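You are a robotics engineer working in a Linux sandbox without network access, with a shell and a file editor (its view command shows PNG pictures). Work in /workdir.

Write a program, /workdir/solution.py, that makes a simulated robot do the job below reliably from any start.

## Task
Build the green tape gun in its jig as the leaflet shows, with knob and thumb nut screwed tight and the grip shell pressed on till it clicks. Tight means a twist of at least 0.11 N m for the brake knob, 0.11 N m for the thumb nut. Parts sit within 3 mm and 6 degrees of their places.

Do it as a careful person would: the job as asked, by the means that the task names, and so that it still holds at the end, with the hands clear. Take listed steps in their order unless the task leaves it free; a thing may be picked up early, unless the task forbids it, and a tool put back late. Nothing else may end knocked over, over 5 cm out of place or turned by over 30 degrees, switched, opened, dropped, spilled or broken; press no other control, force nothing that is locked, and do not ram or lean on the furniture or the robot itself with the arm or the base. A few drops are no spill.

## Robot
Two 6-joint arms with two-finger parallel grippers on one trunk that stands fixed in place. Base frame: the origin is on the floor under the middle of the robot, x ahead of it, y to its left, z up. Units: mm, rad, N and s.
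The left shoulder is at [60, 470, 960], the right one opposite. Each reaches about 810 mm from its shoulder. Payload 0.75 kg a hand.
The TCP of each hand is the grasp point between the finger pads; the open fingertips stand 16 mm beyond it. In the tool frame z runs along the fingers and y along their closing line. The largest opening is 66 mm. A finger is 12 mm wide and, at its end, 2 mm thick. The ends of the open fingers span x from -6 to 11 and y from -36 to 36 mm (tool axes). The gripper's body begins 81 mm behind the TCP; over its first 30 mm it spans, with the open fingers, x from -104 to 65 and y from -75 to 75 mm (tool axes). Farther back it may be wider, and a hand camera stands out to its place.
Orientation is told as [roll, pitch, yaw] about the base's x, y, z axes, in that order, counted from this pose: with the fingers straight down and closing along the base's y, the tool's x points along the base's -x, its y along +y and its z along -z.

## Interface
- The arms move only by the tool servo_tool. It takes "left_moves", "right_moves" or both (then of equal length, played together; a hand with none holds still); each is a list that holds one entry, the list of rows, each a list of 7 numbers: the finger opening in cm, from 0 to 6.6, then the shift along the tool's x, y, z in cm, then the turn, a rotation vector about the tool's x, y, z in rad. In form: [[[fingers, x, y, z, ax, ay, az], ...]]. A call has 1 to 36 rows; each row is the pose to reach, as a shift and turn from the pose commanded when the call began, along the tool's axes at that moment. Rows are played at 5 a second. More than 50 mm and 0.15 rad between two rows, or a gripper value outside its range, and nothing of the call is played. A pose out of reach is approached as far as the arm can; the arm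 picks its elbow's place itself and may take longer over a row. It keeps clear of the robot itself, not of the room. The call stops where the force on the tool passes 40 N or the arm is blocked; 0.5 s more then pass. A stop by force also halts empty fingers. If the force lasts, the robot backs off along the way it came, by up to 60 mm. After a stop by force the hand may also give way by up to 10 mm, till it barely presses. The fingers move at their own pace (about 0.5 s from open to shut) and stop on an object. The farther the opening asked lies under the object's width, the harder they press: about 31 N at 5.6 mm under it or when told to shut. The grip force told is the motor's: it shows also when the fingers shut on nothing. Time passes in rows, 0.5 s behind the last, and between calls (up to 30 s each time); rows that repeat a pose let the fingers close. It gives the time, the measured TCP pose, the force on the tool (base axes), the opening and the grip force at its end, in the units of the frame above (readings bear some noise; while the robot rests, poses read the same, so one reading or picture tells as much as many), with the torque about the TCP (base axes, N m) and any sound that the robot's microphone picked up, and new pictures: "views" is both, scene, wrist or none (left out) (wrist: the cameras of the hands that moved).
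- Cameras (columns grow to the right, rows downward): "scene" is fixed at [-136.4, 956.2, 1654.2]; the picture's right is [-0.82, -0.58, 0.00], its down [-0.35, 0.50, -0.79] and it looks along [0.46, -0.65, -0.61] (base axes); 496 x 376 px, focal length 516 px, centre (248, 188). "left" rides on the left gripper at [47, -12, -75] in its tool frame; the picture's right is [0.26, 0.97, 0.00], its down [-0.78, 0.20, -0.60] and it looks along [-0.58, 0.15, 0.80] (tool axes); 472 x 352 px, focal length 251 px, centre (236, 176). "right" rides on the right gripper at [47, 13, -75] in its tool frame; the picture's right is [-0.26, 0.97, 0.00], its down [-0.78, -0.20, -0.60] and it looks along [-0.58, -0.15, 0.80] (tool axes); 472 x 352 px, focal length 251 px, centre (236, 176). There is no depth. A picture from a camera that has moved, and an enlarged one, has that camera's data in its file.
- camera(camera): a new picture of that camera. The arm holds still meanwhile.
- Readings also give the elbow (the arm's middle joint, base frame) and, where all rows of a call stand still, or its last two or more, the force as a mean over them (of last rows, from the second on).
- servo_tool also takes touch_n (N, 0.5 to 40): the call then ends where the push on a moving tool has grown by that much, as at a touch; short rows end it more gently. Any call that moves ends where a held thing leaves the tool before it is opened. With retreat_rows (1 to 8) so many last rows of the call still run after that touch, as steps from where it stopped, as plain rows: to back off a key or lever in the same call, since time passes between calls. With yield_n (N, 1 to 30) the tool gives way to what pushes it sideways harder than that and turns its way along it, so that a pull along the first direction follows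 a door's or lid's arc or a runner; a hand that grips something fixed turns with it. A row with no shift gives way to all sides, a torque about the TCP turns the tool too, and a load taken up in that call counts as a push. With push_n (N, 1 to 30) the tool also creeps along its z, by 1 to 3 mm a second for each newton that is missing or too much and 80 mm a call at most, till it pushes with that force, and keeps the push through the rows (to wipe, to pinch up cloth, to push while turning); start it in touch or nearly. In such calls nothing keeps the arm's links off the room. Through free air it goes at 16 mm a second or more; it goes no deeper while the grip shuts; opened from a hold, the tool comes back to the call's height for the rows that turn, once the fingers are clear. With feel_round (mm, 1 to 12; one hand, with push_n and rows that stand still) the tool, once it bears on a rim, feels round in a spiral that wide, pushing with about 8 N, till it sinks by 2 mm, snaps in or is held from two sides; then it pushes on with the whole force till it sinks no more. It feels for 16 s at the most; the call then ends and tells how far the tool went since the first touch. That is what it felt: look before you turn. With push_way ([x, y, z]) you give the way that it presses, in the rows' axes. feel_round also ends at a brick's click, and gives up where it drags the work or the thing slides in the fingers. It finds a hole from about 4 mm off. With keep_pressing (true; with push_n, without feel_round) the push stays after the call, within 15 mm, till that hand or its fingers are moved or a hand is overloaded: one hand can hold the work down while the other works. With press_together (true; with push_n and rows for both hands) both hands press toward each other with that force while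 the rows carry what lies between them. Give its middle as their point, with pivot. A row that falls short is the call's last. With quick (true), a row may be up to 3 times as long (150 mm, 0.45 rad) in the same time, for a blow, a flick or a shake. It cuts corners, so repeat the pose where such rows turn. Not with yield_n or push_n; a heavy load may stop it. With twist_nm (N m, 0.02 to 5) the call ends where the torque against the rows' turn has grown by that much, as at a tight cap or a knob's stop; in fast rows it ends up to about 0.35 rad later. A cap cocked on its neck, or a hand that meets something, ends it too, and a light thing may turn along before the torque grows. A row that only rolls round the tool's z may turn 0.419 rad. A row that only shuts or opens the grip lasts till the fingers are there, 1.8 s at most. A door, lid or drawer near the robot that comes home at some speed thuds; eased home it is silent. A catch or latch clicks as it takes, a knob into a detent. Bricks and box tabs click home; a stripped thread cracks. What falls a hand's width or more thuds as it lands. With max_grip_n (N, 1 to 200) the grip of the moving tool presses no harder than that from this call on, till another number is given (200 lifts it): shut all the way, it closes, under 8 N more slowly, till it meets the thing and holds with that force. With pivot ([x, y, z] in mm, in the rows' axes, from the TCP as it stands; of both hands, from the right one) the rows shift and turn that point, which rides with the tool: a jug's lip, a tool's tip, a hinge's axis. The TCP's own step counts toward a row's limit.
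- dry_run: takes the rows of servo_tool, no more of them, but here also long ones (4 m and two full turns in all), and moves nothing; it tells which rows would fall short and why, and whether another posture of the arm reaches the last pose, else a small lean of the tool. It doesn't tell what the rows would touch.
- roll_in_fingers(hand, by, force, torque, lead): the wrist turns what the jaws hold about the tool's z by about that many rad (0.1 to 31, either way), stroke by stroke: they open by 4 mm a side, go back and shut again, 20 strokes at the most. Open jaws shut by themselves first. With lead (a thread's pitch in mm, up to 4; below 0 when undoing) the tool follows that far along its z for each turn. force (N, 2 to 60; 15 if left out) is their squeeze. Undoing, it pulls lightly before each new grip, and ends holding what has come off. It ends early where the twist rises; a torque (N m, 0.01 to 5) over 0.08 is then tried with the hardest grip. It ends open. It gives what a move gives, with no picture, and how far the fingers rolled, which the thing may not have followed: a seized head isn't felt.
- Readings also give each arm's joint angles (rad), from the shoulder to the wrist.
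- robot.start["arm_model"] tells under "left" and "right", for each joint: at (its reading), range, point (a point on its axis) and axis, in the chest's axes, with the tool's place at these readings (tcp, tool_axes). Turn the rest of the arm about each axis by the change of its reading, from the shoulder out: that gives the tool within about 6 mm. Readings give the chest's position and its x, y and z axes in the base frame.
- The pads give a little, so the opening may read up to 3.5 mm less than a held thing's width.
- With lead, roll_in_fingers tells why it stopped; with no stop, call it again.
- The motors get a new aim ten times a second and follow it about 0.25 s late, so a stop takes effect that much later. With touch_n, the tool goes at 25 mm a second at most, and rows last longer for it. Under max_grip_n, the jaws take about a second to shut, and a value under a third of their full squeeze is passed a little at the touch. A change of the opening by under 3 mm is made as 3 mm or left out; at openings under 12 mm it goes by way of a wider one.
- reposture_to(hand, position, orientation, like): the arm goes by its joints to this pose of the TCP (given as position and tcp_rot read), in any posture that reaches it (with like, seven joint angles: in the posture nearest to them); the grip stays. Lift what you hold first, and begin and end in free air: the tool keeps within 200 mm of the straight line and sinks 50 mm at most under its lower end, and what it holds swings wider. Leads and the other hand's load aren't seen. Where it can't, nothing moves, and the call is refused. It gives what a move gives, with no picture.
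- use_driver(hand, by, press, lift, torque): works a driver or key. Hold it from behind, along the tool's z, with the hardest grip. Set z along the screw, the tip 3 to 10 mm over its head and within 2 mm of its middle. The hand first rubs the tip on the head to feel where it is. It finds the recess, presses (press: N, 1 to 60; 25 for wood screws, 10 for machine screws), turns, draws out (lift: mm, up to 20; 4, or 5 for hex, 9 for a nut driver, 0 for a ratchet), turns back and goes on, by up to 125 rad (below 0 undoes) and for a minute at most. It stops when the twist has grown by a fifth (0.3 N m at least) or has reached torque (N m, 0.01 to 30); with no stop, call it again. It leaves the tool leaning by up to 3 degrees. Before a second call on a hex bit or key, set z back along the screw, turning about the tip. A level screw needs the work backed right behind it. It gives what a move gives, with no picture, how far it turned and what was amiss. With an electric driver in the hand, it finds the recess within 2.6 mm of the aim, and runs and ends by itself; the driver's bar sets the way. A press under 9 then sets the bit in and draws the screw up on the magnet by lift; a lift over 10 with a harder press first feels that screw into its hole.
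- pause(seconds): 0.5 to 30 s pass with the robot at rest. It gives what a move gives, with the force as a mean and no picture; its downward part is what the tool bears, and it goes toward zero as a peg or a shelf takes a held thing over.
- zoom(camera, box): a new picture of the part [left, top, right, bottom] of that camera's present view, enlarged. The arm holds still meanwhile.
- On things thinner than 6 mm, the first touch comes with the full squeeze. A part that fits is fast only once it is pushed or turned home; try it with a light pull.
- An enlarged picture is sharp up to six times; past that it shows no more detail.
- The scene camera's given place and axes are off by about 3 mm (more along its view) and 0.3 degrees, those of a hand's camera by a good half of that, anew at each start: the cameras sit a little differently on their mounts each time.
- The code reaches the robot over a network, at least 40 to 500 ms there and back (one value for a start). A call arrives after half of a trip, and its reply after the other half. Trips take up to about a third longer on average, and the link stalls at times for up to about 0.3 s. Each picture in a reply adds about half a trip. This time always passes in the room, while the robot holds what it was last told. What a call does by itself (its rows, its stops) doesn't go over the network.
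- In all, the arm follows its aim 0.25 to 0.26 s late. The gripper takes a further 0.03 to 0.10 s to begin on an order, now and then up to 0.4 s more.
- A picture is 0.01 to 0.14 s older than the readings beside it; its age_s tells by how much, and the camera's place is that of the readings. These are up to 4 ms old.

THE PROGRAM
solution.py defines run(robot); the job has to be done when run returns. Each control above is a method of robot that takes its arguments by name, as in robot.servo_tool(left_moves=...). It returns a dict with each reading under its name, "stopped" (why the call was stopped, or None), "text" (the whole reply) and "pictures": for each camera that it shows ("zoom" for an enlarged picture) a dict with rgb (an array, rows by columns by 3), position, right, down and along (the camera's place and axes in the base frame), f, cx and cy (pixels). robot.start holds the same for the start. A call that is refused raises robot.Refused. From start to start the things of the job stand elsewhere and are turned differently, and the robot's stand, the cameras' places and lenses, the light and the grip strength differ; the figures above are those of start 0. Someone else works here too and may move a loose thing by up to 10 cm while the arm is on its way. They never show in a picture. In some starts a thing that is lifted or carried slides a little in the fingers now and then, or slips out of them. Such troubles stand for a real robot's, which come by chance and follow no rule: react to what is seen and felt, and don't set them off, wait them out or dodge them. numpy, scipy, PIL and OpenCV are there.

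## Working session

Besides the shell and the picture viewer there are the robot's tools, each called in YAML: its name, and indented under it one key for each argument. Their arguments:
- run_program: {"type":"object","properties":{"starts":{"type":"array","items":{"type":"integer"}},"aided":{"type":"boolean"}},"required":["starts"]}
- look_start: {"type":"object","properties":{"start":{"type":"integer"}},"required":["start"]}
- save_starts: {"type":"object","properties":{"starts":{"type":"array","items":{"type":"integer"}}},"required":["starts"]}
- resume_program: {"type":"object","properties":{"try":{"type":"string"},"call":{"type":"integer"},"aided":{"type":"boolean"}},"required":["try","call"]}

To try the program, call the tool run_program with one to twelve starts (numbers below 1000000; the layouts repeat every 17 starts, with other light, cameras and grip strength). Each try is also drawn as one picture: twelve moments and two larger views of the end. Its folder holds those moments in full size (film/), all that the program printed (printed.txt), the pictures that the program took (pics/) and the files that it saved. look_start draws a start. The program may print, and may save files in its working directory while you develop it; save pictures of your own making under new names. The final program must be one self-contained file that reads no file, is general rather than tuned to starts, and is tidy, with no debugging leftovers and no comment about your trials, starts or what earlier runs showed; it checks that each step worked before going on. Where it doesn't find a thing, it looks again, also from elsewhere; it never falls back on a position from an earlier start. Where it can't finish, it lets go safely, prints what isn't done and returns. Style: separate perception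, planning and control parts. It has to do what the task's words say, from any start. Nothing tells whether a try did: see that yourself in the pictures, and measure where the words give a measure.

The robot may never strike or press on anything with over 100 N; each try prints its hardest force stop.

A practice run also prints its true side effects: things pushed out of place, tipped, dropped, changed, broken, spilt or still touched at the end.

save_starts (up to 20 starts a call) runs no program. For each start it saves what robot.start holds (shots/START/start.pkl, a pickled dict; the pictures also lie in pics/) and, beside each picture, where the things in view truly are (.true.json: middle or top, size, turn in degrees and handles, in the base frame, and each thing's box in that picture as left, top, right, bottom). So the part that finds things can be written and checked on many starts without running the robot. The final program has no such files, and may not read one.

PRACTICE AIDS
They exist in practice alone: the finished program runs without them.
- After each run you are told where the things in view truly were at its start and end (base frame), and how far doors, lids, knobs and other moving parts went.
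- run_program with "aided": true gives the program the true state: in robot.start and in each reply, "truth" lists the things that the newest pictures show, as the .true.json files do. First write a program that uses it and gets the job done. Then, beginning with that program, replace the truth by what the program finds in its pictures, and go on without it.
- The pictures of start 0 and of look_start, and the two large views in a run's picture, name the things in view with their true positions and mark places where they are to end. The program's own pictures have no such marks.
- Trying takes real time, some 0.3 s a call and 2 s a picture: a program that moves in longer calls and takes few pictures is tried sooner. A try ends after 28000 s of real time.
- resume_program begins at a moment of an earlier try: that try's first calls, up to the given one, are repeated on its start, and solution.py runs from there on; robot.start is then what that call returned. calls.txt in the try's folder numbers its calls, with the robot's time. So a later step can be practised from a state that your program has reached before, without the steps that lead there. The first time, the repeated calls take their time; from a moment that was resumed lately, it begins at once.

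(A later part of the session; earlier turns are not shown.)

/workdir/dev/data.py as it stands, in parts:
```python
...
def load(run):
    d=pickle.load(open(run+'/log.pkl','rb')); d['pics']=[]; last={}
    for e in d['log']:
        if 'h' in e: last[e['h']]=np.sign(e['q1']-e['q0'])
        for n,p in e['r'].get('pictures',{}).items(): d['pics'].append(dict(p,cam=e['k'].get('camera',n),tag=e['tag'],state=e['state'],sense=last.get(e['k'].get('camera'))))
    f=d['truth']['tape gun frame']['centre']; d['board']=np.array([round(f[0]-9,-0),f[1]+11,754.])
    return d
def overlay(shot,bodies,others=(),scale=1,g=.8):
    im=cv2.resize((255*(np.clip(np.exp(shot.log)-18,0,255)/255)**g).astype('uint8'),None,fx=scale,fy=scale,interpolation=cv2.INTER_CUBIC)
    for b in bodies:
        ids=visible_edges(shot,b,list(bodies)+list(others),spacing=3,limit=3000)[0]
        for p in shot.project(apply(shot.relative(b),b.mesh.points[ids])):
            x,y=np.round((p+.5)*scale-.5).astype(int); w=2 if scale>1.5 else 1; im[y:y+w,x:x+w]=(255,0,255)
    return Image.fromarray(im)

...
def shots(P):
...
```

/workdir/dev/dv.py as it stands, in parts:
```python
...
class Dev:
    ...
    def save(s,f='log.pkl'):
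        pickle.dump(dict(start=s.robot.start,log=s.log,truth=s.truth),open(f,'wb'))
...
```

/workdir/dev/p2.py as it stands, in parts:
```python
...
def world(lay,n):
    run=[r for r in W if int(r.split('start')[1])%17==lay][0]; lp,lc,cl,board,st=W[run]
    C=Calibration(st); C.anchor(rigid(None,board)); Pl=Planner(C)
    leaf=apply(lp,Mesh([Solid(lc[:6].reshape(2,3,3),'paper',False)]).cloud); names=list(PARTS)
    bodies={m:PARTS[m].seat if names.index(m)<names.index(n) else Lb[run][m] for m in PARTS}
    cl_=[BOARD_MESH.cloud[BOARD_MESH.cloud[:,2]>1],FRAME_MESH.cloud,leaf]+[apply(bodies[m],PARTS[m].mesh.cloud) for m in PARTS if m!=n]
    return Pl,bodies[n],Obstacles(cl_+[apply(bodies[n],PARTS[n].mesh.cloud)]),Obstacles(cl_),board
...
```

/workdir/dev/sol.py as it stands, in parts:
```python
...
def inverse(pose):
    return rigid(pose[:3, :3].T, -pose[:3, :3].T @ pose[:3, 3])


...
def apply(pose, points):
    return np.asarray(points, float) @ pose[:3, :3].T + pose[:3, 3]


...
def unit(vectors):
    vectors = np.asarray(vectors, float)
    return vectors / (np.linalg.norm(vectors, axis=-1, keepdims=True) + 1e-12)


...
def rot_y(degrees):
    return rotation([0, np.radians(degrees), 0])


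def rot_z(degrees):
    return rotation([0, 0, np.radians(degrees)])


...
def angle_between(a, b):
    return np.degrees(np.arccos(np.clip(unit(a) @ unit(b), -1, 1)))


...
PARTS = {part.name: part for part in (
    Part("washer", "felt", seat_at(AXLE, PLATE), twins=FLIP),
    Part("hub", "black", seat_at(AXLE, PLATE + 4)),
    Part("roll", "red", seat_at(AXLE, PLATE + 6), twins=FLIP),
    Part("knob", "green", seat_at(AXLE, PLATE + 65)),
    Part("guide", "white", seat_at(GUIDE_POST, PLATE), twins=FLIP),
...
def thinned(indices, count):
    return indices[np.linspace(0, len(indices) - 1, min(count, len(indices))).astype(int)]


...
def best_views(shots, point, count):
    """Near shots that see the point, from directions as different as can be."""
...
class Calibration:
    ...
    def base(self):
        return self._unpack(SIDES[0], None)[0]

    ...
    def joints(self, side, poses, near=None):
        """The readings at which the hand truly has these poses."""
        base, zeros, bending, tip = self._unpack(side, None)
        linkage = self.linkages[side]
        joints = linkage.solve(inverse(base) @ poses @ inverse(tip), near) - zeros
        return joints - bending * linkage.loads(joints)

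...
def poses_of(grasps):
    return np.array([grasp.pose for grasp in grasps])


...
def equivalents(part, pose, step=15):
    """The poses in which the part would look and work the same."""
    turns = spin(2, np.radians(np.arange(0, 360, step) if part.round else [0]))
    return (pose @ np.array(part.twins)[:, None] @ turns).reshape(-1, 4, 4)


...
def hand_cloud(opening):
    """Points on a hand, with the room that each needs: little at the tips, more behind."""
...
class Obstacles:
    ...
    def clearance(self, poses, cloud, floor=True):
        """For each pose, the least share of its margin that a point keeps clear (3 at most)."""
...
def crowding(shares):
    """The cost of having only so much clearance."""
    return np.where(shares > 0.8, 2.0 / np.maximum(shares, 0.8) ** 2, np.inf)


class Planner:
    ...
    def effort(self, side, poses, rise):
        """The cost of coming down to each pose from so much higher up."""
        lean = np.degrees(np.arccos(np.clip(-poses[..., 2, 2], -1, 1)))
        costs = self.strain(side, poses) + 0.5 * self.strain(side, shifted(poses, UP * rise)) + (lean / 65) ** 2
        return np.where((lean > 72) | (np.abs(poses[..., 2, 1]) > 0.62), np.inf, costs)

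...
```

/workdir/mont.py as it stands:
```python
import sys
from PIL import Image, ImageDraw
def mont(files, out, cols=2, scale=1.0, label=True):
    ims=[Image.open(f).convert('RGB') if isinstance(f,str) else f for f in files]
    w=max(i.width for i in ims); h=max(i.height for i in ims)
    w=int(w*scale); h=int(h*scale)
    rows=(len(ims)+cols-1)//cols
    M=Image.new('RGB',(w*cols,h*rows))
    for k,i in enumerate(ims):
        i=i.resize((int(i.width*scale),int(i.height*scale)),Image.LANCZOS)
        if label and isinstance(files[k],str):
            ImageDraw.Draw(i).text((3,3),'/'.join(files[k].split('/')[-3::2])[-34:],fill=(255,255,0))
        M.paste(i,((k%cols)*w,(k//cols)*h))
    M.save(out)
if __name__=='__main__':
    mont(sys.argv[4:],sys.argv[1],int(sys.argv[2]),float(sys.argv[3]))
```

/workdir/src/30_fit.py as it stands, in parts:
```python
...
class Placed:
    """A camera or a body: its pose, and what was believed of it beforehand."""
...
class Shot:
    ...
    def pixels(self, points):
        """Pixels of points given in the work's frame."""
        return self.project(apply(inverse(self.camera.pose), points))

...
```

```bash
cd /workdir && cat src/35_search.py; ls shots | head -30
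```

```text
# ======================================================================
# Perception: finding the board and the parts
# ======================================================================

TABLE_TOP = -BOARD[2]
PLAN_STEP = 4.0
PLAN_X, PLAN_Y = np.arange(-300, 400, PLAN_STEP), np.arange(-600, 600, PLAN_STEP)
ALIKE = [("green",), ("red",), ("yellow", "brass", "paper"), ("black", "rubber"), ("white", "felt", "paper", "card")]


def thinned(indices, count):
    return indices[np.linspace(0, len(indices) - 1, min(count, len(indices))).astype(int)]


def plan_view(shot, image, z, xs=PLAN_X, ys=PLAN_Y):
    """The image laid out on a level plane; what the shot does not see is zero."""
    view = inverse(shot.camera.pose)
    rows, columns = apply(view, grid(xs, [0], [z])), np.outer(ys, view[:3, 1])
    ahead = rows[:, 2:] + columns[:, 2] > 20
    values = shot.sweep(image, columns, rows)
    values[~ahead] = 0
    return values


def plan_cells(points):
    """Columns and rows of points in a plan view, as OpenCV wants them."""
    return np.round((points[..., 1::-1] - [PLAN_Y[0], PLAN_X[0]]) / PLAN_STEP).astype(np.int32)


def plan_vote(shots, images, z):
    """The mean of the images over the shots that see each cell, shrunk where few do."""
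    seen = sum(plan_view(shot, shot.free, z).astype(np.float32) for shot in shots)
    return sum(plan_view(shot, image, z) for shot, image in zip(shots, images)) / (seen + 1)


def disc(diameter):
    return cv2.getStructuringElement(cv2.MORPH_ELLIPSE, (2 * int(diameter / 2) + 1,) * 2)


def find_leaflet(shots):
    """The leaflet's stand as a wedge rising from its front edge; None if there is none."""
    bright = [np.float32((s.tints()[..., 0] > -0.75) & (np.abs(s.tints()[..., 2] + 0.18) < 0.1)) * s.free for s in shots]
    paper = np.uint8(plan_vote(shots, bright, TABLE_TOP) > 0.3)
    paper[PLAN_X < BOARD[0] / 2] = 0
    paper = cv2.morphologyEx(cv2.morphologyEx(paper, cv2.MORPH_CLOSE, np.ones((1, 9))), cv2.MORPH_OPEN, np.ones((1, 21)))
    _, labels, stats, _ = cv2.connectedComponentsWithStats(paper)
    if len(stats) < 2 or stats[1:, cv2.CC_STAT_AREA].max() * PLAN_STEP ** 2 < 8000:
        return None
    paper = labels == 1 + stats[1:, cv2.CC_STAT_AREA].argmax()
    front = np.c_[PLAN_X[paper.argmax(0)] - PLAN_STEP / 2, PLAN_Y][paper.any(0)]
    near = front[:, 0] < np.median(front[:, 0]) + 25
    for tolerance in (20, 10, 8):
        line = np.polyfit(front[near, 1], front[near, 0], 1)
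        near = np.abs(np.polyval(line, front[:, 1]) - front[:, 0]) < tolerance
    low, high = front[near, 1].min() - 3, front[near, 1].max() + 3
    section = np.array([[0, 0], [230, 0], [230, 290]])
    pose = rigid(rot_z(-np.degrees(np.arctan(line[0]))) @ rot_x(90), [np.polyval(line, high), high, TABLE_TOP])
    return Placed(pose, None, Mesh([prism(section, 0, high - low, "paper", False)]), "leaflet")


def find_clutter(shots, bodies):
    """Plan of other things that stand beside the board, known by their warm colours."""
    images = []
    for shot in shots:
        tints = shot.tints()
        warm = np.float32((tints[..., 0] > -1.75) & ((tints[..., 2] > -0.06) | (tints[..., 1] > 0.1))) * shot.free
        for body in bodies:
            corners = apply(shot.relative(body), body.mesh.corners)
            if corners[:, 2].min() > 20:
                cv2.fillConvexPoly(warm, cv2.convexHull(np.int32(shot.project(corners))), 0)
        images.append(warm)
    clutter = np.uint8(np.maximum(plan_vote(shots, images, 0), plan_vote(shots, images, 20)) > 0.48)
    return cv2.morphologyEx(clutter, cv2.MORPH_OPEN, disc(5))


def find_board(shots):
    """The board's rough pose, from its wood and the frame's green handle; None if not seen."""
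    step, half = 6.0, 66
    xs, ys = np.arange(-640, 640, step), np.arange(-760, 760, step)
    view = np.zeros((len(xs), len(ys), 2), np.float32)
    for shot in shots:
        view[..., 0] += plan_view(shot, np.sign(shot.colour_odds("wood")), 0, xs, ys)
        view[..., 1] += plan_view(shot, np.maximum(shot.colour_odds("green"), 0), HANDLE[2, 3], xs, ys)
    best = (0.0, None)
    for yaw in np.arange(0, 360, 3.0):
        pattern = np.zeros((2 * half + 1, 2 * half + 1, 2), np.float32)
        for outline, weights in ((rectangle(BOARD[0] + 50, BOARD[1] + 50), (-1, 0)), (rectangle(*BOARD[:2]), (1, 0)),
                                 (frame_solids()[0].rings[0, :, :2], (-2, 0)),
                                 (apply(HANDLE, level(rectangle(130, 50), 0))[:, :2], (0, 3))):
            corners = outline @ rot_z(yaw)[:2, :2].T / step + half
            cv2.fillPoly(pattern, [np.round(corners[:, ::-1]).astype(np.int32)], weights)
        scores = cv2.matchTemplate(view, pattern, cv2.TM_CCORR)
        i, j = np.unravel_index(scores.argmax(), scores.shape)
        if scores[i, j] > best[0]:
            best = (scores[i, j], rigid(rot_z(yaw), [xs[i + half], ys[j + half], 0]))
    return best[1] if best[0] * step ** 2 > 0.3 * BOARD[0] * BOARD[1] else None


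def edge_evidence(shot, mesh, turn, centres, blur=1.6):
    """Length of matching edges (mm) for the turned mesh with its centre at each place."""
    view = inverse(shot.camera.pose)
    centres, turn = apply(view, centres), view[:3, :3] @ turn
    middle = centres.mean(0)
    facing = mesh.edges_facing(mesh.centre - middle @ turn)
    ids = thinned(facing, 100)
    points = (mesh.points[ids] - mesh.centre) @ turn.T
    normals = shot.edge_normals(points + middle, mesh.tangents[ids] @ turn.T)[1]
    values = shot.sweep(shot.edge_field(blur), points, centres)
    return values.reshape(len(centres), -1) @ np.float32(normals).ravel() * len(facing) * mesh.spacing / len(ids)


def colour_evidence(shot, part, turn, centres):
    """Area of matching colour, over the part's radius so that it weighs like edges do."""
    view = inverse(shot.camera.pose)
    centres, turn = apply(view, centres), view[:3, :3] @ turn
    shares = -part.patch_normals @ (unit(centres.mean(0)) @ turn)
    facing = np.flatnonzero(shares > 0.1)
    if not len(facing):
        return np.zeros(len(centres))
    ids = thinned(facing, 60)
    odds = shot.sweep(shot.colour_odds(part.colour), (part.patches[ids] - part.mesh.centre) @ turn.T, centres)
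    return odds @ shares[ids] * part.patch_area * len(facing) / len(ids) / part.mesh.radius


def resting_turns(part):
    """Rotations in which a part may lie: on any face, level or propped up."""
    if part.round:
        ups = [rot_y(-tilt)[:, 2] for tilt in np.arange(0, 91 if len(part.twins) > 1 else 181, 15)]
    else:
        broad = np.eye(3)[np.ptp(part.mesh.corners, axis=0).argmin()]
        ups = [rotation_between(UP, broad) @ rot_z(turn) @ rot_y(tilt) @ UP
               for tilt, step in ((16, 60), (31, 45)) for turn in range(0, 360, step)]
        for up in np.r_[np.eye(3), -np.eye(3)]:
            if not any(np.allclose(twin[:3, :3] @ up, other) for twin in part.twins for other in ups):
                ups.append(up)
    step = min(30.0, np.degrees(12.0 / part.mesh.radius))
    return [rot_z(yaw) @ rotation_between(up, UP) for up in ups
            for yaw in ([0] if part.round and abs(up[2]) > 0.99 else np.arange(0, 360, step))]


def best_views(shots, point, count):
    """Near shots that see the point, from directions as different as can be."""
    left = [s for s in shots if s.inside(s.pixels(point), 8) and apply(inverse(s.camera.pose), point)[2] > 40]
    chosen = []
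    while left and len(chosen) < count:
        def worth(shot):
            sight = shot.camera.pose[:3, 3] - point
            apart = min([angle_between(sight, s.camera.pose[:3, 3] - point) for s in chosen] + [25])
            around = shot.inside(shot.pixels(point + level(circle(25, sides=8), 0))).mean()
            return (5 + apart) * around ** 2 * np.sqrt(shot.f) / np.linalg.norm(sight)
        chosen.append(max(left, key=worth))
        left.remove(chosen[-1])
    return chosen


def likely_places(part, shots, others, count):
    """Places over the table where a patch of the part's colour and size shows best."""
    explained = np.zeros((len(PLAN_X), len(PLAN_Y)), np.uint8)
    alike = [COLOUR_NAMES.index(name) for group in ALIKE if part.colour in group for name in group]
    for other in others:
        faces = np.isin(other.mesh.colours, alike) | (other.name == "leaflet")
        for corners in plan_cells(apply(other.pose, other.mesh.corners))[other.mesh.triangles[faces]]:
            cv2.fillConvexPoly(explained, corners, 1)
    explained = cv2.dilate(explained, disc(3)) > 0
    images = [np.maximum(shot.colour_odds(part.colour), -0.5) for shot in shots]
    width = np.sort(np.ptp(part.mesh.corners, axis=0))[1] / PLAN_STEP
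    levels = np.arange(TABLE_TOP + 7, part.height + 10, max(10.0, part.height / 4))
    layers = []
    for z in levels:
        odds = plan_vote(shots, images, z)
        around = cv2.GaussianBlur(np.maximum(odds, 0), (0, 0), 1.2 * part.mesh.radius / PLAN_STEP)
        layers.append(cv2.GaussianBlur(np.where(explained, np.minimum(odds, -0.2), odds), (0, 0), width / 3) - 1.3 * around)
    odds, places = np.max(layers, 0), []
    odds[PLAN_X > 230] = odds[:, np.abs(PLAN_Y) > 530] = -1
    while len(places) < count and odds.max() > -0.05:
        i, j = np.unravel_index(odds.argmax(), odds.shape)
        places.append(np.array([PLAN_X[i], PLAN_Y[j], levels[np.argmax([layer[i, j] for layer in layers])]]))
        cv2.circle(odds, (int(j), int(i)), int((part.mesh.radius + 10) / PLAN_STEP), -1.0, -1)
    return places


def appraise(part, body, shots, others):
    """How much speaks for the part being there, and the share of its edges that are found."""
    traces = [Trace(shot, body, others, 3, 150) for shot in shots]
    total = 0.0
    for shot, trace in zip(shots, traces):
        if not len(trace.ids):
            continue
        scale = np.linalg.norm(shot.relative(body)[:3, 3]) / shot.f
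        low, high = trace.pixels.min(0) - 6 / scale, trace.pixels.max(0) + 6 / scale
        pixels = grid(*np.linspace(low, high, 26).T)
        _, owner, colour = cast(shot, shot.rays(pixels), [body] + shot.blockers + list(others))
        odds = shot.sample(shot.colour_odds(part.colour), pixels)
        own = (owner == 0) & (colour == COLOUR_NAMES.index(part.colour))
        beside = (owner != 0) & (colour != COLOUR_NAMES.index(part.colour))
        matching = odds[own].sum() - 0.4 * np.maximum(odds[beside], 0).sum()
        total += matching * np.prod(high - low) / len(pixels) * scale ** 2 / part.mesh.radius
        total += 3 * (trace.support - 0.55).sum() * trace.spacing * scale
    return total, support_of(traces)


def settle_on(part, body, shots, others, reach=6):
    """Fit a loose part; of two poses that match alike, the level one is kept."""
    fit(shots, [body], others, reach, 150)
    results = [(*appraise(part, body, shots, others), body)]
    face = np.abs(body.pose[2, :3]).argmax()
    lying = part.round and face != 2
    up = body.pose[:3, :3] @ (body.pose[2, :3] * [1, 1, 0] if lying else np.eye(3)[face] * body.pose[2, face])
    if angle_between(up, UP) < 20:
        centre = apply(body.pose, part.mesh.centre)
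        turn = rotation_between(up, UP) @ body.pose[:3, :3]
        flat = Placed(rigid(turn, centre - turn @ part.mesh.centre), certainty(4, [0.2, 0.2, 10]), part.mesh, part.name)
        fit(shots, [flat], others, 4, 150)
        score, support = appraise(part, flat, shots, others)
        results.append((score + 0.03 * abs(score), support, flat))
    score, support, body = max(results, key=lambda result: result[0])
    return score + 0.04 * abs(score) * body.pose[2, 2] * (len(part.twins) == 1), support, body


def rank_turns(part, shots, trials, blur):
    """For each (turn, centres), the best centre; sorted by evidence, level poses favoured."""
    ranked = []
    for turn, centres in trials:
        scores = sum(colour_evidence(shot, part, turn, centres) + blur * edge_evidence(shot, part.mesh, turn, centres, blur)
                     for shot in shots)
        ranked.append((scores.max() + 0.1 * abs(scores.max()) * is_level(turn), turn, centres[scores.argmax()]))
    return sorted(ranked, key=lambda entry: -entry[0])


def is_level(turn):
    return np.abs(turn[2]).max() > 0.99


def search_near(part, shots, place, others, span, turns):
    """The best pose for a part lying within span of the place: (score, support, body)."""
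    mesh = part.mesh
    steps = np.linspace(-span, span, 2 * int(span / max(4.5, mesh.radius / 10)) + 1)
    floor = grid(place[0] + steps, place[1] + steps, [TABLE_TOP, 0])
    ranked = rank_turns(part, shots[:3], [(turn, floor - UP * ((mesh.corners - mesh.centre) @ turn[2]).min())
                                          for turn in turns], 3.0)
    cube = grid(*[np.linspace(-1, 1, 5)] * 3) * [5, 5, 8]
    ranked = rank_turns(part, shots, [(turn, centre + cube) for _, turn, centre in ranked[:4 + len(turns) // 12]], 1.6)
    bodies = [Placed(rigid(turn, centre - turn @ mesh.centre), certainty(5, 10), mesh, part.name)
              for _, turn, centre in ranked[:2]]
    return max((settle_on(part, body, shots, others) for body in bodies), key=lambda entry: entry[0])


def search_fully(part, shots, place, others, span):
    """Like search_near, in every resting turn and either way up."""
    results = [search_near(part, shots, place, others, span, resting_turns(part))]
    centre = apply(results[0][2].pose, part.mesh.centre)
    if not is_level(results[0][2].pose[:3, :3]):
        results.append(search_near(part, shots, centre, others, 14, [t for t in resting_turns(part) if is_level(t)]))
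    best = max(results, key=lambda entry: entry[0])
    results += [settle_on(part, body, shots, others, 4) for body in look_alikes(part, best[2])]
    return max(results, key=lambda entry: entry[0])


def look_alikes(part, body):
    """The same body end over end, where that makes a difference."""
    middle = rigid(None, part.mesh.centre)
    turns = [] if len(part.twins) > 1 else [rot_x(180)] if part.round else [rot_x(180), rot_y(180), rot_z(180)]
    return [Placed(body.pose @ middle @ rigid(turn) @ inverse(middle), certainty(3, 8), part.mesh, part.name)
            for turn in turns]


def find_part(part, shots, others):
    """Look for a part all over the table; None if nothing matches well."""
    level_turns = [turn for turn in resting_turns(part) if is_level(turn)]
    span, glances = 8 + 0.3 * part.mesh.radius, []
    for place in likely_places(part, shots, others, 3 if part.mesh.radius > 45 else 6):
        views = best_views(shots, place, 4)
        if views:
            score, _, body = search_near(part, views, place, others, span, level_turns)
            glances.append((score / (len(views) + 0.7), place, views))
    glances.sort(key=lambda entry: -entry[0])
    results = []
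    for glance, place, views in glances[:2]:
        if not results or glance > 0.6 * results[0][0]:
            score, support, body = search_fully(part, views, place, others, span)
            results.append((score / (len(views) + 0.7), support, body))
    _, support, body = max(results, key=lambda entry: entry[0], default=(0, 0, None))
    return body if support > 0.5 else None


def fit_mount(mount, views):
    """Fit a camera's place on its hand to the fingers in (picture, opening) pairs."""
    pairs = [(Shot(picture, mount), Placed(np.eye(4), None, Mesh(finger_solids(opening)))) for picture, opening in views]
    shifts = grid(*[np.arange(-6, 6.1, 1.0)] * 3)
    scores = sum(edge_evidence(shot, body.mesh, np.eye(3), body.mesh.centre - shifts) for shot, body in pairs)
    mount.pose = shifted(mount.pose, shifts[scores.argmax()])
    for reach in (5, 3):
        adjust([Trace(shot, body, [], reach) for shot, body in pairs], np.geomspace(reach / 2, 0.8, 5))


0
1
10
11
12
13
14
15
16
2
3
4
5
6
7
8
9
```

```bash
cd /workdir/dev && cat > v2.py <<'EOF'
from data import *
Lb=pickle.load(open('labels.pkl','rb')); SV=pickle.load(open('survey.pkl','rb'))
print(type(SV), list(SV)[:3] if isinstance(SV,dict) else len(SV))
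k=list(SV)[0]; print(type(SV[k]), SV[k][0].keys() if isinstance(SV[k],list) else SV[k].keys())
EOF
OMP_NUM_THREADS=1 python3 v2.py; python3 - <<'EOF'
import json
for s in (0,1,5,14,7):
    import glob
    f=glob.glob(f'/workdir/shots/{s}/pics/*scene*true.json')[0]
    d=json.load(open(f))
    L=d if isinstance(d,list) else d.get('things',d)
    print(s,[(t['name'],t['centre'],t.get('tilt'),t.get('yaw')) for t in L if t['name'] in('grip shell','guide roller','tape gun board') or 'tape' not in t['name'] and t['name'].split()[-1] not in ('washer','knob','roller','plate','nut')])
EOF
```

```text
<class 'dict'> ['/workdir/runs/008_start17', '/workdir/runs/008_start18', '/workdir/runs/008_start19']
0 [('guide roller', [662.0, -123.0, 747.0], 90, -94.0), ('grip shell', [603.0, -262.0, 759.0], 12, -112.0), ('tape gun board', [505.0, 100.0, 757.0], 0, -90.0)]
1 [('guide roller', [557.0, -212.0, 780.0], 0, -115.0), ('grip shell', [692.0, -360.0, 759.0], 25, 102.0), ('tape gun board', [555.0, -50.0, 757.0], 0, -90.0)]
5 [('guide roller', [519.0, -111.0, 780.0], 0, -34.0), ('grip shell', [646.0, -242.0, 757.0], 26, -84.0), ('tape gun board', [505.0, 50.0, 757.0], 0, -90.0)]
14 [('guide roller', [535.0, -166.0, 780.0], 0, 20.0), ('grip shell', [700.0, -288.0, 755.0], 33, -102.0), ('tape gun board', [555.0, 50.0, 757.0], 0, -90.0)]
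7 [('guide roller', [501.0, -260.0, 780.0], 0, 93.0), ('grip shell', [635.0, -419.0, 757.0], 90, -1.0), ('tape gun board', [555.0, -50.0, 757.0], 0, -90.0)]Traceback (most recent call last):
  File "/workdir/dev/v2.py", line 4, in <module>
    k=list(SV)[0]; print(type(SV[k]), SV[k][0].keys() if isinstance(SV[k],list) else SV[k].keys())
                                                                                     ^^^^^^^^^^
AttributeError: 'tuple' object has no attribute 'keys'
```

```bash
cd /workdir/dev && cat > v2.py <<'EOF'
from data import *
Lb=pickle.load(open('labels.pkl','rb')); SV=pickle.load(open('survey.pkl','rb'))
ims=[]
for lay,n in ((0,'guide'),(1,'shell'),(5,'shell'),(14,'shell')):
    run=[r for r in SV if int(r.split('start')[1])%17==lay][0]
    P=[x for x in SV[run] if isinstance(x,list)][0]; S=shots(P); part=PARTS[n]; c=apply(Lb[run][n],part.mesh.centre)
    for s in best_views(S,c,2):
        im=overlay(s,[Placed(Lb[run][n],None,part.mesh)],scale=2); x,y=(s.pixels(c)*2).astype(int)
        ims.append(im.crop((x-220,y-160,x+220,y+160)))
W=Image.new('RGB',(440*4,640))
for i,im in enumerate(ims): W.paste(im,(440*(i//2),320*(i%2)))
W.save('/tmp/m.png')
EOF
OMP_NUM_THREADS=1 python3 v2.py
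```

```text
(no output)
```

View /tmp/m.png

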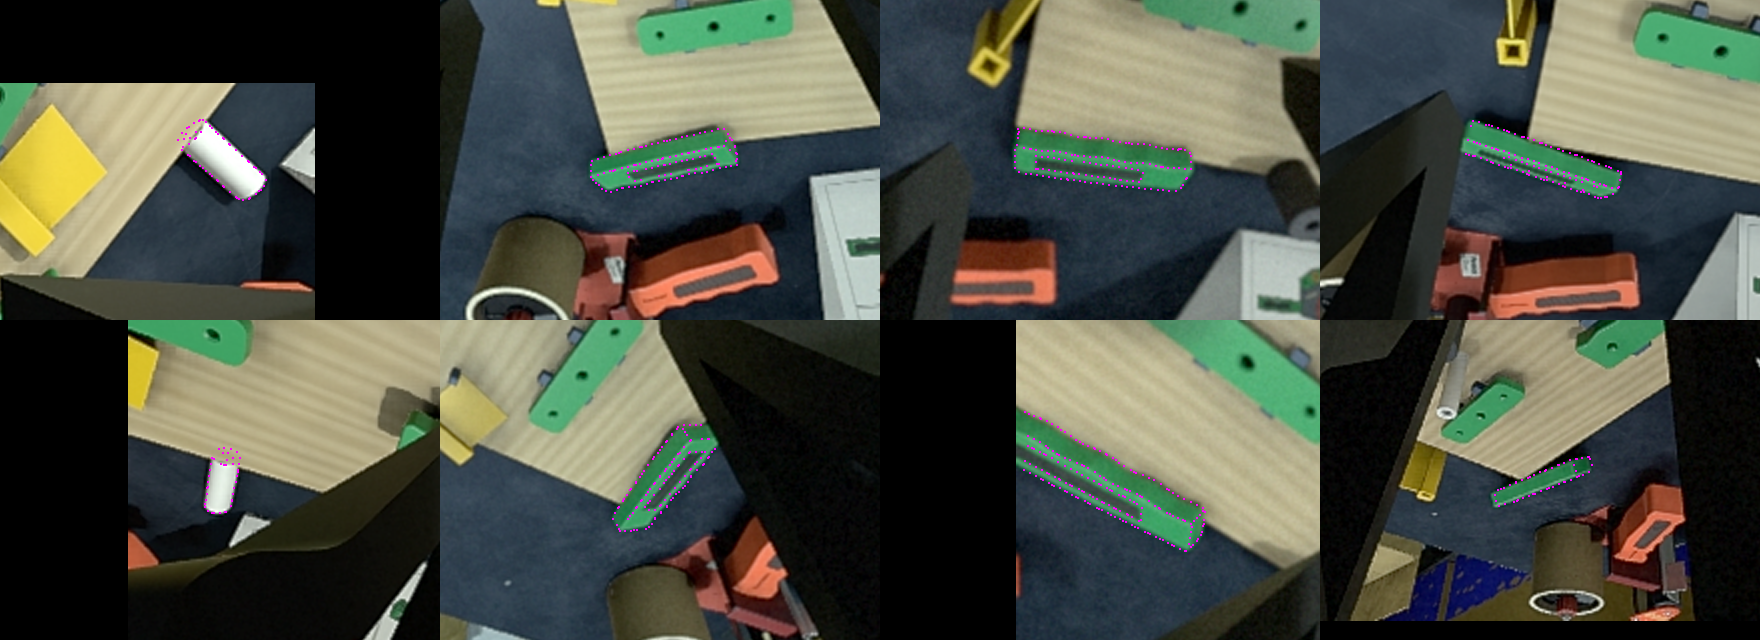

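```bash
cd /workdir/dev && cat > p5.py <<'EOF'
from p2 import *
def nearest_report(o,pose,opening):
    pts,m=hand_cloud(opening); w=apply(pose,pts); d,i=o.tree.query(w); k=(d/m).argmin()
    over=np.minimum(np.maximum((np.abs(w[:,:2])-np.array(BOARD[:2])/2).max(-1),w[:,2]),w[:,2]-TABLE_TOP)/m; j=over.argmin()
    return f'obst {d[k]/m[k]:.1f} hand{pts[k]} at{o.tree.data[i[k]]} | floor {over[j]:.1f} hand{pts[j]} at{w[j]}'
Pl,pose,o,so,board=world(0,'guide'); part=PARTS['guide']
run=[r for r in W if int(r.split('start')[1])%17==0][0]; print(W[run][0], W[run][1].max(0))
G=GRASPS['guide']+SPARE_GRASPS['guide']
P=(equivalents(part,pose)@poses_of(G)[:,None]).reshape(-1,4,4); ok=np.isfinite(Pl.effort('right',P,40)); P=P[ok]
sh=o.clearance(P,hand_cloud(24)); 
for i in np.argsort(-sh)[:6]: print(round(sh[i],2),P[i][:3,2],apply(P[i],FINGERTIP),nearest_report(o,P[i],24))
EOF
OMP_NUM_THREADS=1 python3 p5.py
```

```text
[[  1.    0.   -0.  194.8]
 [ -0.    0.   -1.  227. ]
 [  0.    1.    0.  -14. ]
 [  0.    0.    0.    1. ]] [230. 290. 446.]
-0.01 [ 0.7 -0.1 -0.7] [ 155.4 -223.   -10. ] obst 0.1 hand[ 65. -34. -68.] at[  51.  -249.1    6.7] | floor -0.0 hand[ 8.7 13.  16. ] at[ 152.8 -209.9  -14. ]
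-0.17 [ 0.5  0.2 -0.8] [ 167.2 -223.5   -8.8] obst 2.0 hand[-104.   40. -105.] at[  11.3 -263.6   13.5] | floor -0.2 hand[-1.4 13.  16. ] at[ 162.  -235.2  -14.2]
-0.24 [ 0.5  0.2 -0.8] [ 148.7 -222.2   -8.8] obst 2.3 hand[ 65. -34. -68.] at[  39.4 -258.    14.5] | floor -0.2 hand[  8.7 -13.   16. ] at[ 143.5 -233.9  -14.3]
-0.32 [ 0.7 -0.1 -0.7] [ 149.  -222.5   -8.6] obst 0.1 hand[ 64.7 -21.6 -68. ] at[  45.6 -236.1    7.3] | floor -0.3 hand[ 12.3 -21.8  -3. ] at[ 127.9 -242.7   -0.8]
-0.35 [ 0.7 -0.1 -0.7] [ 150.8 -222.7  -10.4] obst 0.3 hand[ 64.7 -21.6 -68. ] at[  45.6 -236.1    7.3] | floor -0.4 hand[13.2 18.3 -7.7] at[ 128.6 -202.5   -1. ]
-0.75 [ 0.7  0.1 -0.7] [ 178.5 -224.4   -8.5] obst 0.5 hand[ 61.3 -32.2 -68. ] at[  75.6 -253.4    5.2] | floor -0.8 hand[  8.7 -13.   16. ] at[ 174.  -235.9  -15.1]
```

```bash
cd /workdir/dev && cat > p6.py <<'EOF'
from p2 import *
TURNS=np.array([rot_z(h)@rot_y(-l)@rot_z(t-h)@TOOL_DOWN for h in range(0,360,15) for l in range(0,66,5) for t in range(0,360,15) if l or not h])
def any_pinches(part,pose,turns):
    cloud=apply(pose,part.mesh.cloud[thinned(np.arange(len(part.mesh.cloud)),900)]); centre=apply(pose,part.mesh.centre)
    x,y,z=np.moveaxis((cloud-centre)@turns,-1,0); rows=np.arange(len(turns)); out=[]
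    for share in np.linspace(-.8,.8,9):
        at=share*x.max(1); off=1000*(np.abs(x-at[:,None])>5)+0.2*z
        a,b=(y-off).argmax(1),(-y-off).argmax(1)
        A,B=[np.stack([v[rows,i] for v in (x,y,z)],1) for i in (a,b)]
        width=A[:,1]-B[:,1]; slant=np.degrees(np.arctan2(np.hypot(*(A-B)[:,::2].T),width))
        for depth in (3,5,8):
            tip=np.c_[at,(A+B)[:,1]/2,np.maximum(A,B)[:,2]+depth]-FINGERTIP
            poses=np.tile(np.eye(4),(len(turns),1,1)); poses[:,:3,:3]=turns; poses[:,:3,3]=centre+(turns@tip[...,None])[...,0]
            out.append((poses,width,slant,np.full(len(turns),depth),at))
    return [np.concatenate(v) for v in zip(*out)]
for lay,n in((0,'guide'),(0,'wiper'),(10,'wiper'),(1,'shell'),(5,'shell'),(14,'shell'),(7,'shell')):
    t=time.process_time(); Pl,pose,o,so,board=world(lay,n); part=PARTS[n]; c=apply(pose,part.mesh.centre)
    P=np.tile(np.eye(4),(len(TURNS),1,1)); P[:,:3,:3]=TURNS; P[:,:3,3]=c+unit(Pl.calibration.base[:3,3]+[60,-470,0]-c)*[1,1,0]*part.mesh.radius*.7
    T=TURNS[np.isfinite(Pl.effort('right',P,40))]
    poses,width,slant,depth,at=any_pinches(part,pose,T)
    cost=Pl.effort('right',poses,40)+(slant/15)**2+6/depth+np.abs(at)/25; cost[(width>50)|(width<6)|(slant>45)]=np.inf
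    idx=np.argsort(cost)[:np.isfinite(cost).sum()]; res=[]
    # floor prefilter
    for i in idx[:6000]:
        op=int(min(width[i]+12,66)); s=o.clearance(poses[i:i+1],hand_cloud(op))[0]
        if s>.8:
            s=min(s,so.clearance(poses[i:i+1],hand_cloud(int(width[i])))[0])
            if s>.8: res.append((cost[i]+crowding(s),s,i))
        if len(res)>40: break
    print(lay,n,len(T),len(idx),len(res),f't{time.process_time()-t:.1f}')
    for k,s,i in sorted(res)[:4]:
        rel=inverse(pose)@poses[i]
        print(f'   cost {k:.1f} clear {s:.1f} w {width[i]:.0f} slant {slant[i]:.0f} depth {depth[i]} at {at[i]:.0f} lean {angle_between(poses[i][:3,2],-UP):.0f} closing(part)',rel[:3,1].round(2).tolist(),'tip',apply(rel,FINGERTIP),'elbow',round(Pl.calibration.joints('right',poses[i])[2]-.2,2),'rank',list(idx).index(i))
EOF
OMP_NUM_THREADS=1 python3 p6.py
```

```text
0 guide 560 9301 15 t3.1
   cost 4.9 clear 1.7 w 13 slant 7 depth 5 at 0 lean 40 closing(part) [-0.03, -1.0, 0.07] tip [-0.7 -0.2 26.4] elbow 0.55 rank 574
   cost 5.4 clear 2.0 w 13 slant 7 depth 3 at 0 lean 40 closing(part) [-0.03, -1.0, 0.07] tip [-2.3 -0.1 27.7] elbow 0.57 rank 1362
   cost 5.5 clear 1.2 w 13 slant 7 depth 8 at 0 lean 40 closing(part) [-0.03, -1.0, 0.07] tip [ 1.6 -0.4 24.5] elbow 0.53 rank 370
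   cost 6.1 clear 1.9 w 14 slant 5 depth 3 at -5 lean 40 closing(part) [-0.03, -1.0, 0.07] tip [-1.6 -0.5 20.8] elbow 0.5 rank 2279
0 wiper 3387 32751 31 t3.4
   cost 4.4 clear 1.6 w 20 slant 1 depth 5 at -26 lean 35 closing(part) [0.53, -0.0, -0.85] tip [44.4 -0.7 44.2] elbow 1.15 rank 4045
   cost 4.4 clear 1.7 w 24 slant 9 depth 5 at -28 lean 10 closing(part) [0.67, 0.17, 0.72] tip [-1.7 -0.1 44.9] elbow 0.81 rank 4950
   cost 4.6 clear 1.5 w 24 slant 9 depth 5 at -28 lean 10 closing(part) [0.68, 0.17, 0.72] tip [-1.7  0.1 44.9] elbow 0.8 rank 5082
   cost 4.6 clear 1.6 w 23 slant 7 depth 8 at -28 lean 5 closing(part) [0.68, 0.06, 0.73] tip [-1.7 -1.9 44.7] elbow 0.57 rank 5347
10 wiper 1423 13464 41 t1.5
   cost 4.5 clear 2.3 w 50 slant 16 depth 8 at -14 lean 35 closing(part) [-0.98, -0.21, 0.03] tip [20.3 -8.7  3. ] elbow 0.72 rank 1190
   cost 4.7 clear 2.1 w 19 slant 9 depth 5 at 29 lean 20 closing(part) [-0.75, 0.15, -0.65] tip [-2.9 -0.3 46.5] elbow 0.64 rank 1332
   cost 4.8 clear 2.3 w 50 slant 16 depth 8 at -15 lean 30 closing(part) [-0.98, -0.21, 0.03] tip [20.6 -9.7  4. ] elbow 0.58 rank 1843
   cost 4.9 clear 2.0 w 50 slant 13 depth 8 at -19 lean 35 closing(part) [-0.47, -0.06, 0.88] tip [-3.8 -3.7 21.9] elbow 0.58 rank 1614
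1 shell 2014 20638 41 t1.2
   cost 4.6 clear 1.6 w 46 slant 8 depth 8 at -28 lean 30 closing(part) [0.59, -0.71, 0.37] tip [-42.1  -7.4   2.3] elbow 0.71 rank 521
   cost 4.6 clear 1.5 w 46 slant 8 depth 8 at -27 lean 35 closing(part) [0.6, -0.7, 0.39] tip [-42.4  -7.4   3.1] elbow 0.81 rank 373
   cost 4.6 clear 2.1 w 46 slant 8 depth 5 at -27 lean 35 closing(part) [0.6, -0.7, 0.39] tip [-41.1  -5.3   4.9] elbow 0.82 rank 1076
   cost 4.6 clear 1.5 w 49 slant 1 depth 5 at -26 lean 25 closing(part) [0.77, -0.57, 0.28] tip [-40.2  -6.7   6.6] elbow 0.7 rank 412
5 shell 2342 23786 22 t1.9
   cost 5.5 clear 1.8 w 37 slant 11 depth 5 at -33 lean 25 closing(part) [-0.8, 0.59, 0.16] tip [46.9 11.8 11.2] elbow 0.6 rank 5463
   cost 5.8 clear 1.1 w 43 slant 4 depth 5 at -26 lean 20 closing(part) [-0.92, 0.38, 0.07] tip [39.  15.4 12.3] elbow 0.56 rank 2222
   cost 6.0 clear 1.1 w 37 slant 4 depth 8 at -35 lean 40 closing(part) [-0.56, -0.81, -0.19] tip [-52.8   5.6   7.6] elbow 0.64 rank 3050
   cost 6.1 clear 1.2 w 39 slant 3 depth 5 at -31 lean 50 closing(part) [-0.53, -0.83, -0.16] tip [-49.6   3.8  11.1] elbow 0.75 rank 4627
14 shell 1291 13487 41 t0.8
   cost 4.7 clear 2.2 w 35 slant 4 depth 8 at -38 lean 40 closing(part) [-0.3, -0.83, 0.47] tip [-45.2  -5.2   1.2] elbow 0.74 rank 641
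   cost 4.8 clear 2.0 w 35 slant 4 depth 8 at 38 lean 40 closing(part) [0.3, 0.83, -0.47] tip [-45.2  -5.2   1.1] elbow 0.72 rank 655
   cost 4.8 clear 1.5 w 37 slant 3 depth 8 at -38 lean 30 closing(part) [-0.54, -0.73, 0.41] tip [-45.4  -4.9  -1.4] elbow 0.81 rank 239
   cost 4.8 clear 1.7 w 37 slant 3 depth 8 at -40 lean 25 closing(part) [-0.54, -0.73, 0.41] tip [-46.3  -4.5  -1.8] elbow 0.7 rank 407
7 shell 3926 48260 41 t1.8
   cost 1.8 clear 3.0 w 14 slant 3 depth 8 at 0 lean 20 closing(part) [-0.02, 0.01, 1.0] tip [-3.  -8.2  7.2] elbow 1.17 rank 0
   cost 1.9 clear 3.0 w 14 slant 5 depth 8 at 0 lean 20 closing(part) [-0.04, -0.08, 1.0] tip [-2.7 -7.8  7.9] elbow 1.17 rank 1
   cost 1.9 clear 3.0 w 14 slant 3 depth 8 at 0 lean 25 closing(part) [-0.02, 0.01, 1.0] tip [-3.8 -8.1  7.2] elbow 1.28 rank 2
   cost 2.1 clear 3.0 w 14 slant 6 depth 8 at 0 lean 25 closing(part) [-0.04, -0.1, 0.99] tip [-3.4 -7.7  8.1] elbow 1.27 rank 3
```

```bash
cd /workdir/dev && cat > p6.py <<'EOF'
from p2 import *
TURNS=np.array([rot_z(h)@rot_y(-l)@rot_z(t-h)@TOOL_DOWN for h in range(0,360,15) for l in range(0,66,5) for t in range(0,360,15) if l or not h])
def any_pinches(part,pose,turns):
    centre=apply(pose,part.mesh.centre)
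    cloud=(apply(pose,part.mesh.cloud[thinned(np.arange(len(part.mesh.cloud)),1500)])-centre)@turns
    x,y,z=np.moveaxis(cloud,-1,0); rows=np.arange(len(turns)); out=[]
    ats=np.arange(-part.mesh.radius,part.mesh.radius,5)
    C=np.array([[cloud[rows,(s*y-.2*z-1000*(np.abs(x-at)>5)).argmax(1)] for s in (1,-1)] for at in ats]).swapaxes(0,1)
    A,B=C; width=np.where(np.abs(A[...,0]-ats[:,None])>5,0,(A-B)[...,1])
    wedge=np.maximum(width[1:-1]-np.minimum(width[2:],width[:-2]),0)
    A,B,width,ats=A[1:-1],B[1:-1],width[1:-1],ats[1:-1]
    slant=np.degrees(np.arctan2(np.linalg.norm((A-B)[...,::2],axis=-1),width))
    skew=np.degrees(np.arctan2(np.abs((A+B)[...,1][[*range(1,len(ats)),-1]]-(A+B)[...,1][[0,*range(len(ats)-1)]]),20))
    for depth in (3,5,8):
        tip=np.stack([0*width+ats[:,None],(A+B)[...,1]/2,np.maximum(A,B)[...,2]+depth],-1)-FINGERTIP
        poses=np.tile(np.eye(4),width.shape+(1,1)); poses[...,:3,:3]=turns; poses[...,:3,3]=centre+(turns@tip[...,None])[...,0]
        out.append([poses.reshape(-1,4,4)]+[v.ravel() for v in (width,slant,0*width+depth,tip[...,0],wedge,skew)])
    return [np.concatenate(v) for v in zip(*out)]
for lay,n in ((0,'guide'),(0,'wiper'),(10,'wiper'),(1,'shell'),(5,'shell'),(14,'shell'),(7,'shell')):
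    t=time.process_time(); Pl,pose,o,so,board=world(lay,n); part=PARTS[n]; c=apply(pose,part.mesh.centre)
    P=np.tile(np.eye(4),(len(TURNS),1,1)); P[:,:3,:3]=TURNS; P[:,:3,3]=c+unit(Pl.calibration.base[:3,3]+[60,-470,0]-c)*[1,1,0]*part.mesh.radius*.7
    T=TURNS[np.isfinite(Pl.effort('right',P,40))]
    poses,width,slant,depth,at,wedge,skew=any_pinches(part,pose,T)
    k=(width<50)&(width>6)&(slant<45)&(wedge<3); poses,width,slant,depth,at,wedge,skew=[v[k] for v in (poses,width,slant,depth,at,wedge,skew)]
    cost=Pl.effort('right',poses,40)+(slant/15)**2+6/depth+np.abs(at)/25+wedge+(skew/20)**2
    idx=np.argsort(cost)[:np.isfinite(cost).sum()]; res=[]
    for i in idx[:9000]:
        op=int(min(width[i]+12,66)); s=o.clearance(poses[i:i+1],hand_cloud(op))[0]
        if s>.8:
            s=min(s,so.clearance(poses[i:i+1],hand_cloud(int(width[i])))[0])
            if s>.8: res.append((cost[i]+crowding(s),s,i))
        if len(res)>40: break
    print(lay,n,len(T),len(idx),len(res),f't{time.process_time()-t:.1f}')
    for k,s,i in sorted(res)[:4]:
        rel=inverse(pose)@poses[i]
        print(f'   cost {k:.1f} clear {s:.1f} w {width[i]:.0f} slant {slant[i]:.0f} skew {skew[i]:.0f} wedge {wedge[i]:.1f} depth {depth[i]} at {at[i]:.0f} lean {angle_between(poses[i][:3,2],-UP):.0f} closing',rel[:3,1].round(2).tolist(),'tip',apply(rel,FINGERTIP),'elbow',round(Pl.calibration.joints('right',poses[i])[2]-.2,2),'rank',list(idx).index(i))
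EOF
OMP_NUM_THREADS=1 python3 p6.py
```

```text
0 guide 560 3985 11 t2.6
   cost 5.3 clear 1.3 w 13 slant 7 skew 6 wedge 0.0 depth 5.0 at -1 lean 40 closing [-0.03, -1.0, 0.07] tip [-1.2 -0.2 29.8] elbow 0.58 rank 186
   cost 5.4 clear 1.1 w 13 slant 7 skew 6 wedge 0.0 depth 8.0 at -1 lean 40 closing [-0.03, -1.0, 0.07] tip [ 1.1 -0.4 27.9] elbow 0.56 rank 97
   cost 5.7 clear 1.8 w 13 slant 2 skew 6 wedge 0.5 depth 5.0 at -6 lean 40 closing [-0.03, -1.0, 0.07] tip [-1.  -0.5 23.2] elbow 0.52 rank 567
   cost 5.8 clear 1.4 w 13 slant 7 skew 6 wedge 0.0 depth 3.0 at -1 lean 40 closing [-0.03, -1.0, 0.07] tip [-2.7 -0.1 31.1] elbow 0.6 rank 471
0 wiper 3387 9091 13 t6.4
   cost 8.9 clear 1.3 w 20 slant 14 skew 18 wedge 2.1 depth 3.0 at 25 lean 15 closing [-0.83, -0.25, -0.5] tip [-0.7  0.5 46.9] elbow 0.94 rank 6167
   cost 9.0 clear 1.9 w 19 slant 21 skew 19 wedge 1.6 depth 3.0 at 25 lean 15 closing [-0.84, -0.22, -0.5] tip [-0.6  1.6 46.9] elbow 0.93 rank 6828
   cost 9.8 clear 1.5 w 20 slant 22 skew 5 wedge 2.9 depth 5.0 at -30 lean 30 closing [0.86, 0.13, 0.49] tip [-2.1  0.8 48.3] elbow 0.9 rank 7154
   cost 10.1 clear 0.9 w 19 slant 21 skew 19 wedge 1.6 depth 5.0 at 25 lean 15 closing [-0.84, -0.22, -0.5] tip [-0.3 -0.3 47.4] elbow 0.93 rank 6111
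10 wiper 1423 4192 41 t2.0
   cost 5.9 clear 1.9 w 49 slant 20 skew 2 wedge 0.1 depth 5.0 at 10 lean 35 closing [0.98, 0.21, -0.03] tip [20.1 -6.1  6.2] elbow 0.8 rank 623
   cost 5.9 clear 1.5 w 49 slant 19 skew 2 wedge 0.2 depth 8.0 at -15 lean 30 closing [-0.98, -0.21, 0.03] tip [20.9 -9.3  7.3] elbow 0.62 rank 447
   cost 6.0 clear 2.3 w 50 slant 14 skew 3 wedge 1.2 depth 8.0 at 15 lean 30 closing [0.98, 0.21, -0.03] tip [20.5 -9.8  0.1] elbow 0.61 rank 801
   cost 6.1 clear 1.3 w 49 slant 20 skew 2 wedge 0.1 depth 8.0 at 10 lean 35 closing [0.98, 0.21, -0.03] tip [20.6 -8.6  4.6] elbow 0.78 rank 344
1 shell 2014 27139 36 t4.8
   cost 7.4 clear 1.2 w 32 slant 10 skew 4 wedge 0.0 depth 5.0 at -47 lean 30 closing [0.15, -0.81, 0.57] tip [-52.8  -3.8   3.8] elbow 0.53 rank 1963
   cost 7.6 clear 1.5 w 32 slant 10 skew 4 wedge 0.0 depth 3.0 at -47 lean 30 closing [0.15, -0.81, 0.57] tip [-51.9  -2.6   5.1] elbow 0.54 rank 4449
   cost 7.8 clear 1.4 w 32 slant 9 skew 3 wedge 0.0 depth 5.0 at -47 lean 25 closing [0.13, -0.83, 0.54] tip [-50.6  -3.4   3.4] elbow 0.41 rank 4434
   cost 7.9 clear 1.7 w 35 slant 9 skew 14 wedge 1.5 depth 5.0 at -47 lean 20 closing [0.36, -0.77, 0.53] tip [-49.2  -4.8   2.7] elbow 0.58 rank 6616
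5 shell 2342 31404 0 t5.1
14 shell 1291 16757 41 t2.1
   cost 5.9 clear 2.0 w 33 slant 15 skew 6 wedge 0.0 depth 5.0 at 23 lean 40 closing [0.1, 0.77, -0.63] tip [-29.8  -2.9   3.5] elbow 0.7 rank 41
   cost 6.0 clear 2.5 w 33 slant 14 skew 7 wedge 0.0 depth 5.0 at 28 lean 30 closing [0.08, 0.8, -0.6] tip [-32.6  -3.    2.6] elbow 0.53 rank 116
   cost 6.0 clear 1.9 w 33 slant 13 skew 10 wedge 0.0 depth 5.0 at 28 lean 35 closing [0.09, 0.78, -0.61] tip [-33.9  -3.4   2.8] elbow 0.63 rank 64
   cost 6.3 clear 3.0 w 33 slant 15 skew 6 wedge 0.0 depth 3.0 at 23 lean 40 closing [0.1, 0.77, -0.63] tip [-31.   -1.8   4.6] elbow 0.7 rank 253
7 shell 3926 65589 41 t8.7
   cost 1.8 clear 3.0 w 14 slant 1 skew 2 wedge 0.0 depth 8.0 at 3 lean 15 closing [-0.02, 0.01, 1.0] tip [-8.4 -7.4  7.1] elbow 1.1 rank 0
   cost 1.9 clear 3.0 w 14 slant 1 skew 1 wedge 0.0 depth 8.0 at -2 lean 20 closing [-0.02, 0.01, 1.0] tip [-4.3 -8.3  7.2] elbow 1.18 rank 1
   cost 1.9 clear 3.0 w 14 slant 1 skew 1 wedge 0.0 depth 8.0 at 3 lean 20 closing [-0.02, 0.01, 1.0] tip [-9.7 -8.5  7.2] elbow 1.21 rank 2
   cost 1.9 clear 3.0 w 14 slant 4 skew 3 wedge 0.0 depth 8.0 at 3 lean 15 closing [-0.03, -0.06, 1.0] tip [-8.2 -7.   7.7] elbow 1.09 rank 3
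```

```bash
cd /workdir/dev && python3 - <<'EOF'
s=open('p6.py').read()
s=s.replace("((0,'guide'),(0,'wiper'),(10,'wiper'),(1,'shell'),(5,'shell'),(14,'shell'),(7,'shell'))","((1,'shell'),(5,'shell'))")
s=s.replace("idx=np.argsort(cost)","""tips=np.array([[x,s,16,0] for x in (-1.4,8.7) for s in (1,-1)]); q=np.concatenate([tips[None,:,:3]*np.c_[1+0*width,width/2+e,1+0*width][:,None] for e in (0,6)],1); w=poses[:,None,:3,3]+q@poses[:,:3,:3].transpose(0,2,1)
    over=np.minimum(np.maximum((np.abs(w[...,:2])-np.array(BOARD[:2])/2).max(-1),w[...,2]),w[...,2]-TABLE_TOP).min(1); cost[over<1]=np.inf
    idx=np.argsort(cost)""").replace("[:4]","[:8]")
s+="print(Pl.calibration.linkages['right'].low.round(2).tolist(),Pl.calibration.linkages['right'].high.round(2).tolist())\n"
open('p7.py','w').write(s)
EOF
OMP_NUM_THREADS=1 python3 p7.py
```

```text
1 shell 2014 408 41 t5.5
   cost 7.4 clear 1.2 w 32 slant 10 skew 4 wedge 0.0 depth 5.0 at -47 lean 30 closing [0.15, -0.81, 0.57] tip [-52.8  -3.8   3.8] elbow 0.53 rank 10
   cost 7.6 clear 1.5 w 32 slant 10 skew 4 wedge 0.0 depth 3.0 at -47 lean 30 closing [0.15, -0.81, 0.57] tip [-51.9  -2.6   5.1] elbow 0.54 rank 36
   cost 7.8 clear 1.4 w 32 slant 9 skew 3 wedge 0.0 depth 5.0 at -47 lean 25 closing [0.13, -0.83, 0.54] tip [-50.6  -3.4   3.4] elbow 0.41 rank 35
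   cost 7.9 clear 1.7 w 35 slant 9 skew 14 wedge 1.5 depth 5.0 at -47 lean 20 closing [0.36, -0.77, 0.53] tip [-49.2  -4.8   2.7] elbow 0.58 rank 67
   cost 8.0 clear 1.9 w 33 slant 12 skew 0 wedge 0.2 depth 3.0 at 48 lean 15 closing [-0.1, 0.81, -0.57] tip [-52.5  -4.5   2.5] elbow 0.44 rank 81
   cost 8.0 clear 1.9 w 33 slant 11 skew 0 wedge 0.2 depth 3.0 at 48 lean 15 closing [-0.09, 0.81, -0.58] tip [-51.7  -4.6   2.2] elbow 0.43 rank 76
   cost 8.0 clear 1.5 w 46 slant 10 skew 28 wedge 0.1 depth 3.0 at 23 lean 20 closing [-0.59, 0.7, -0.41] tip [-33.7  -2.5   5.1] elbow 0.64 rank 59
   cost 8.1 clear 1.1 w 32 slant 12 skew 3 wedge 0.0 depth 3.0 at -47 lean 25 closing [0.14, -0.78, 0.61] tip [-48.6  -3.4   3.9] elbow 0.64 rank 22
5 shell 2342 0 0 t5.2
[-3.05, -1.82, 0.03, -3.05, -1.83, -3.05] [3.05, 1.22, 3.11, 3.05, 2.2, 3.05]
```

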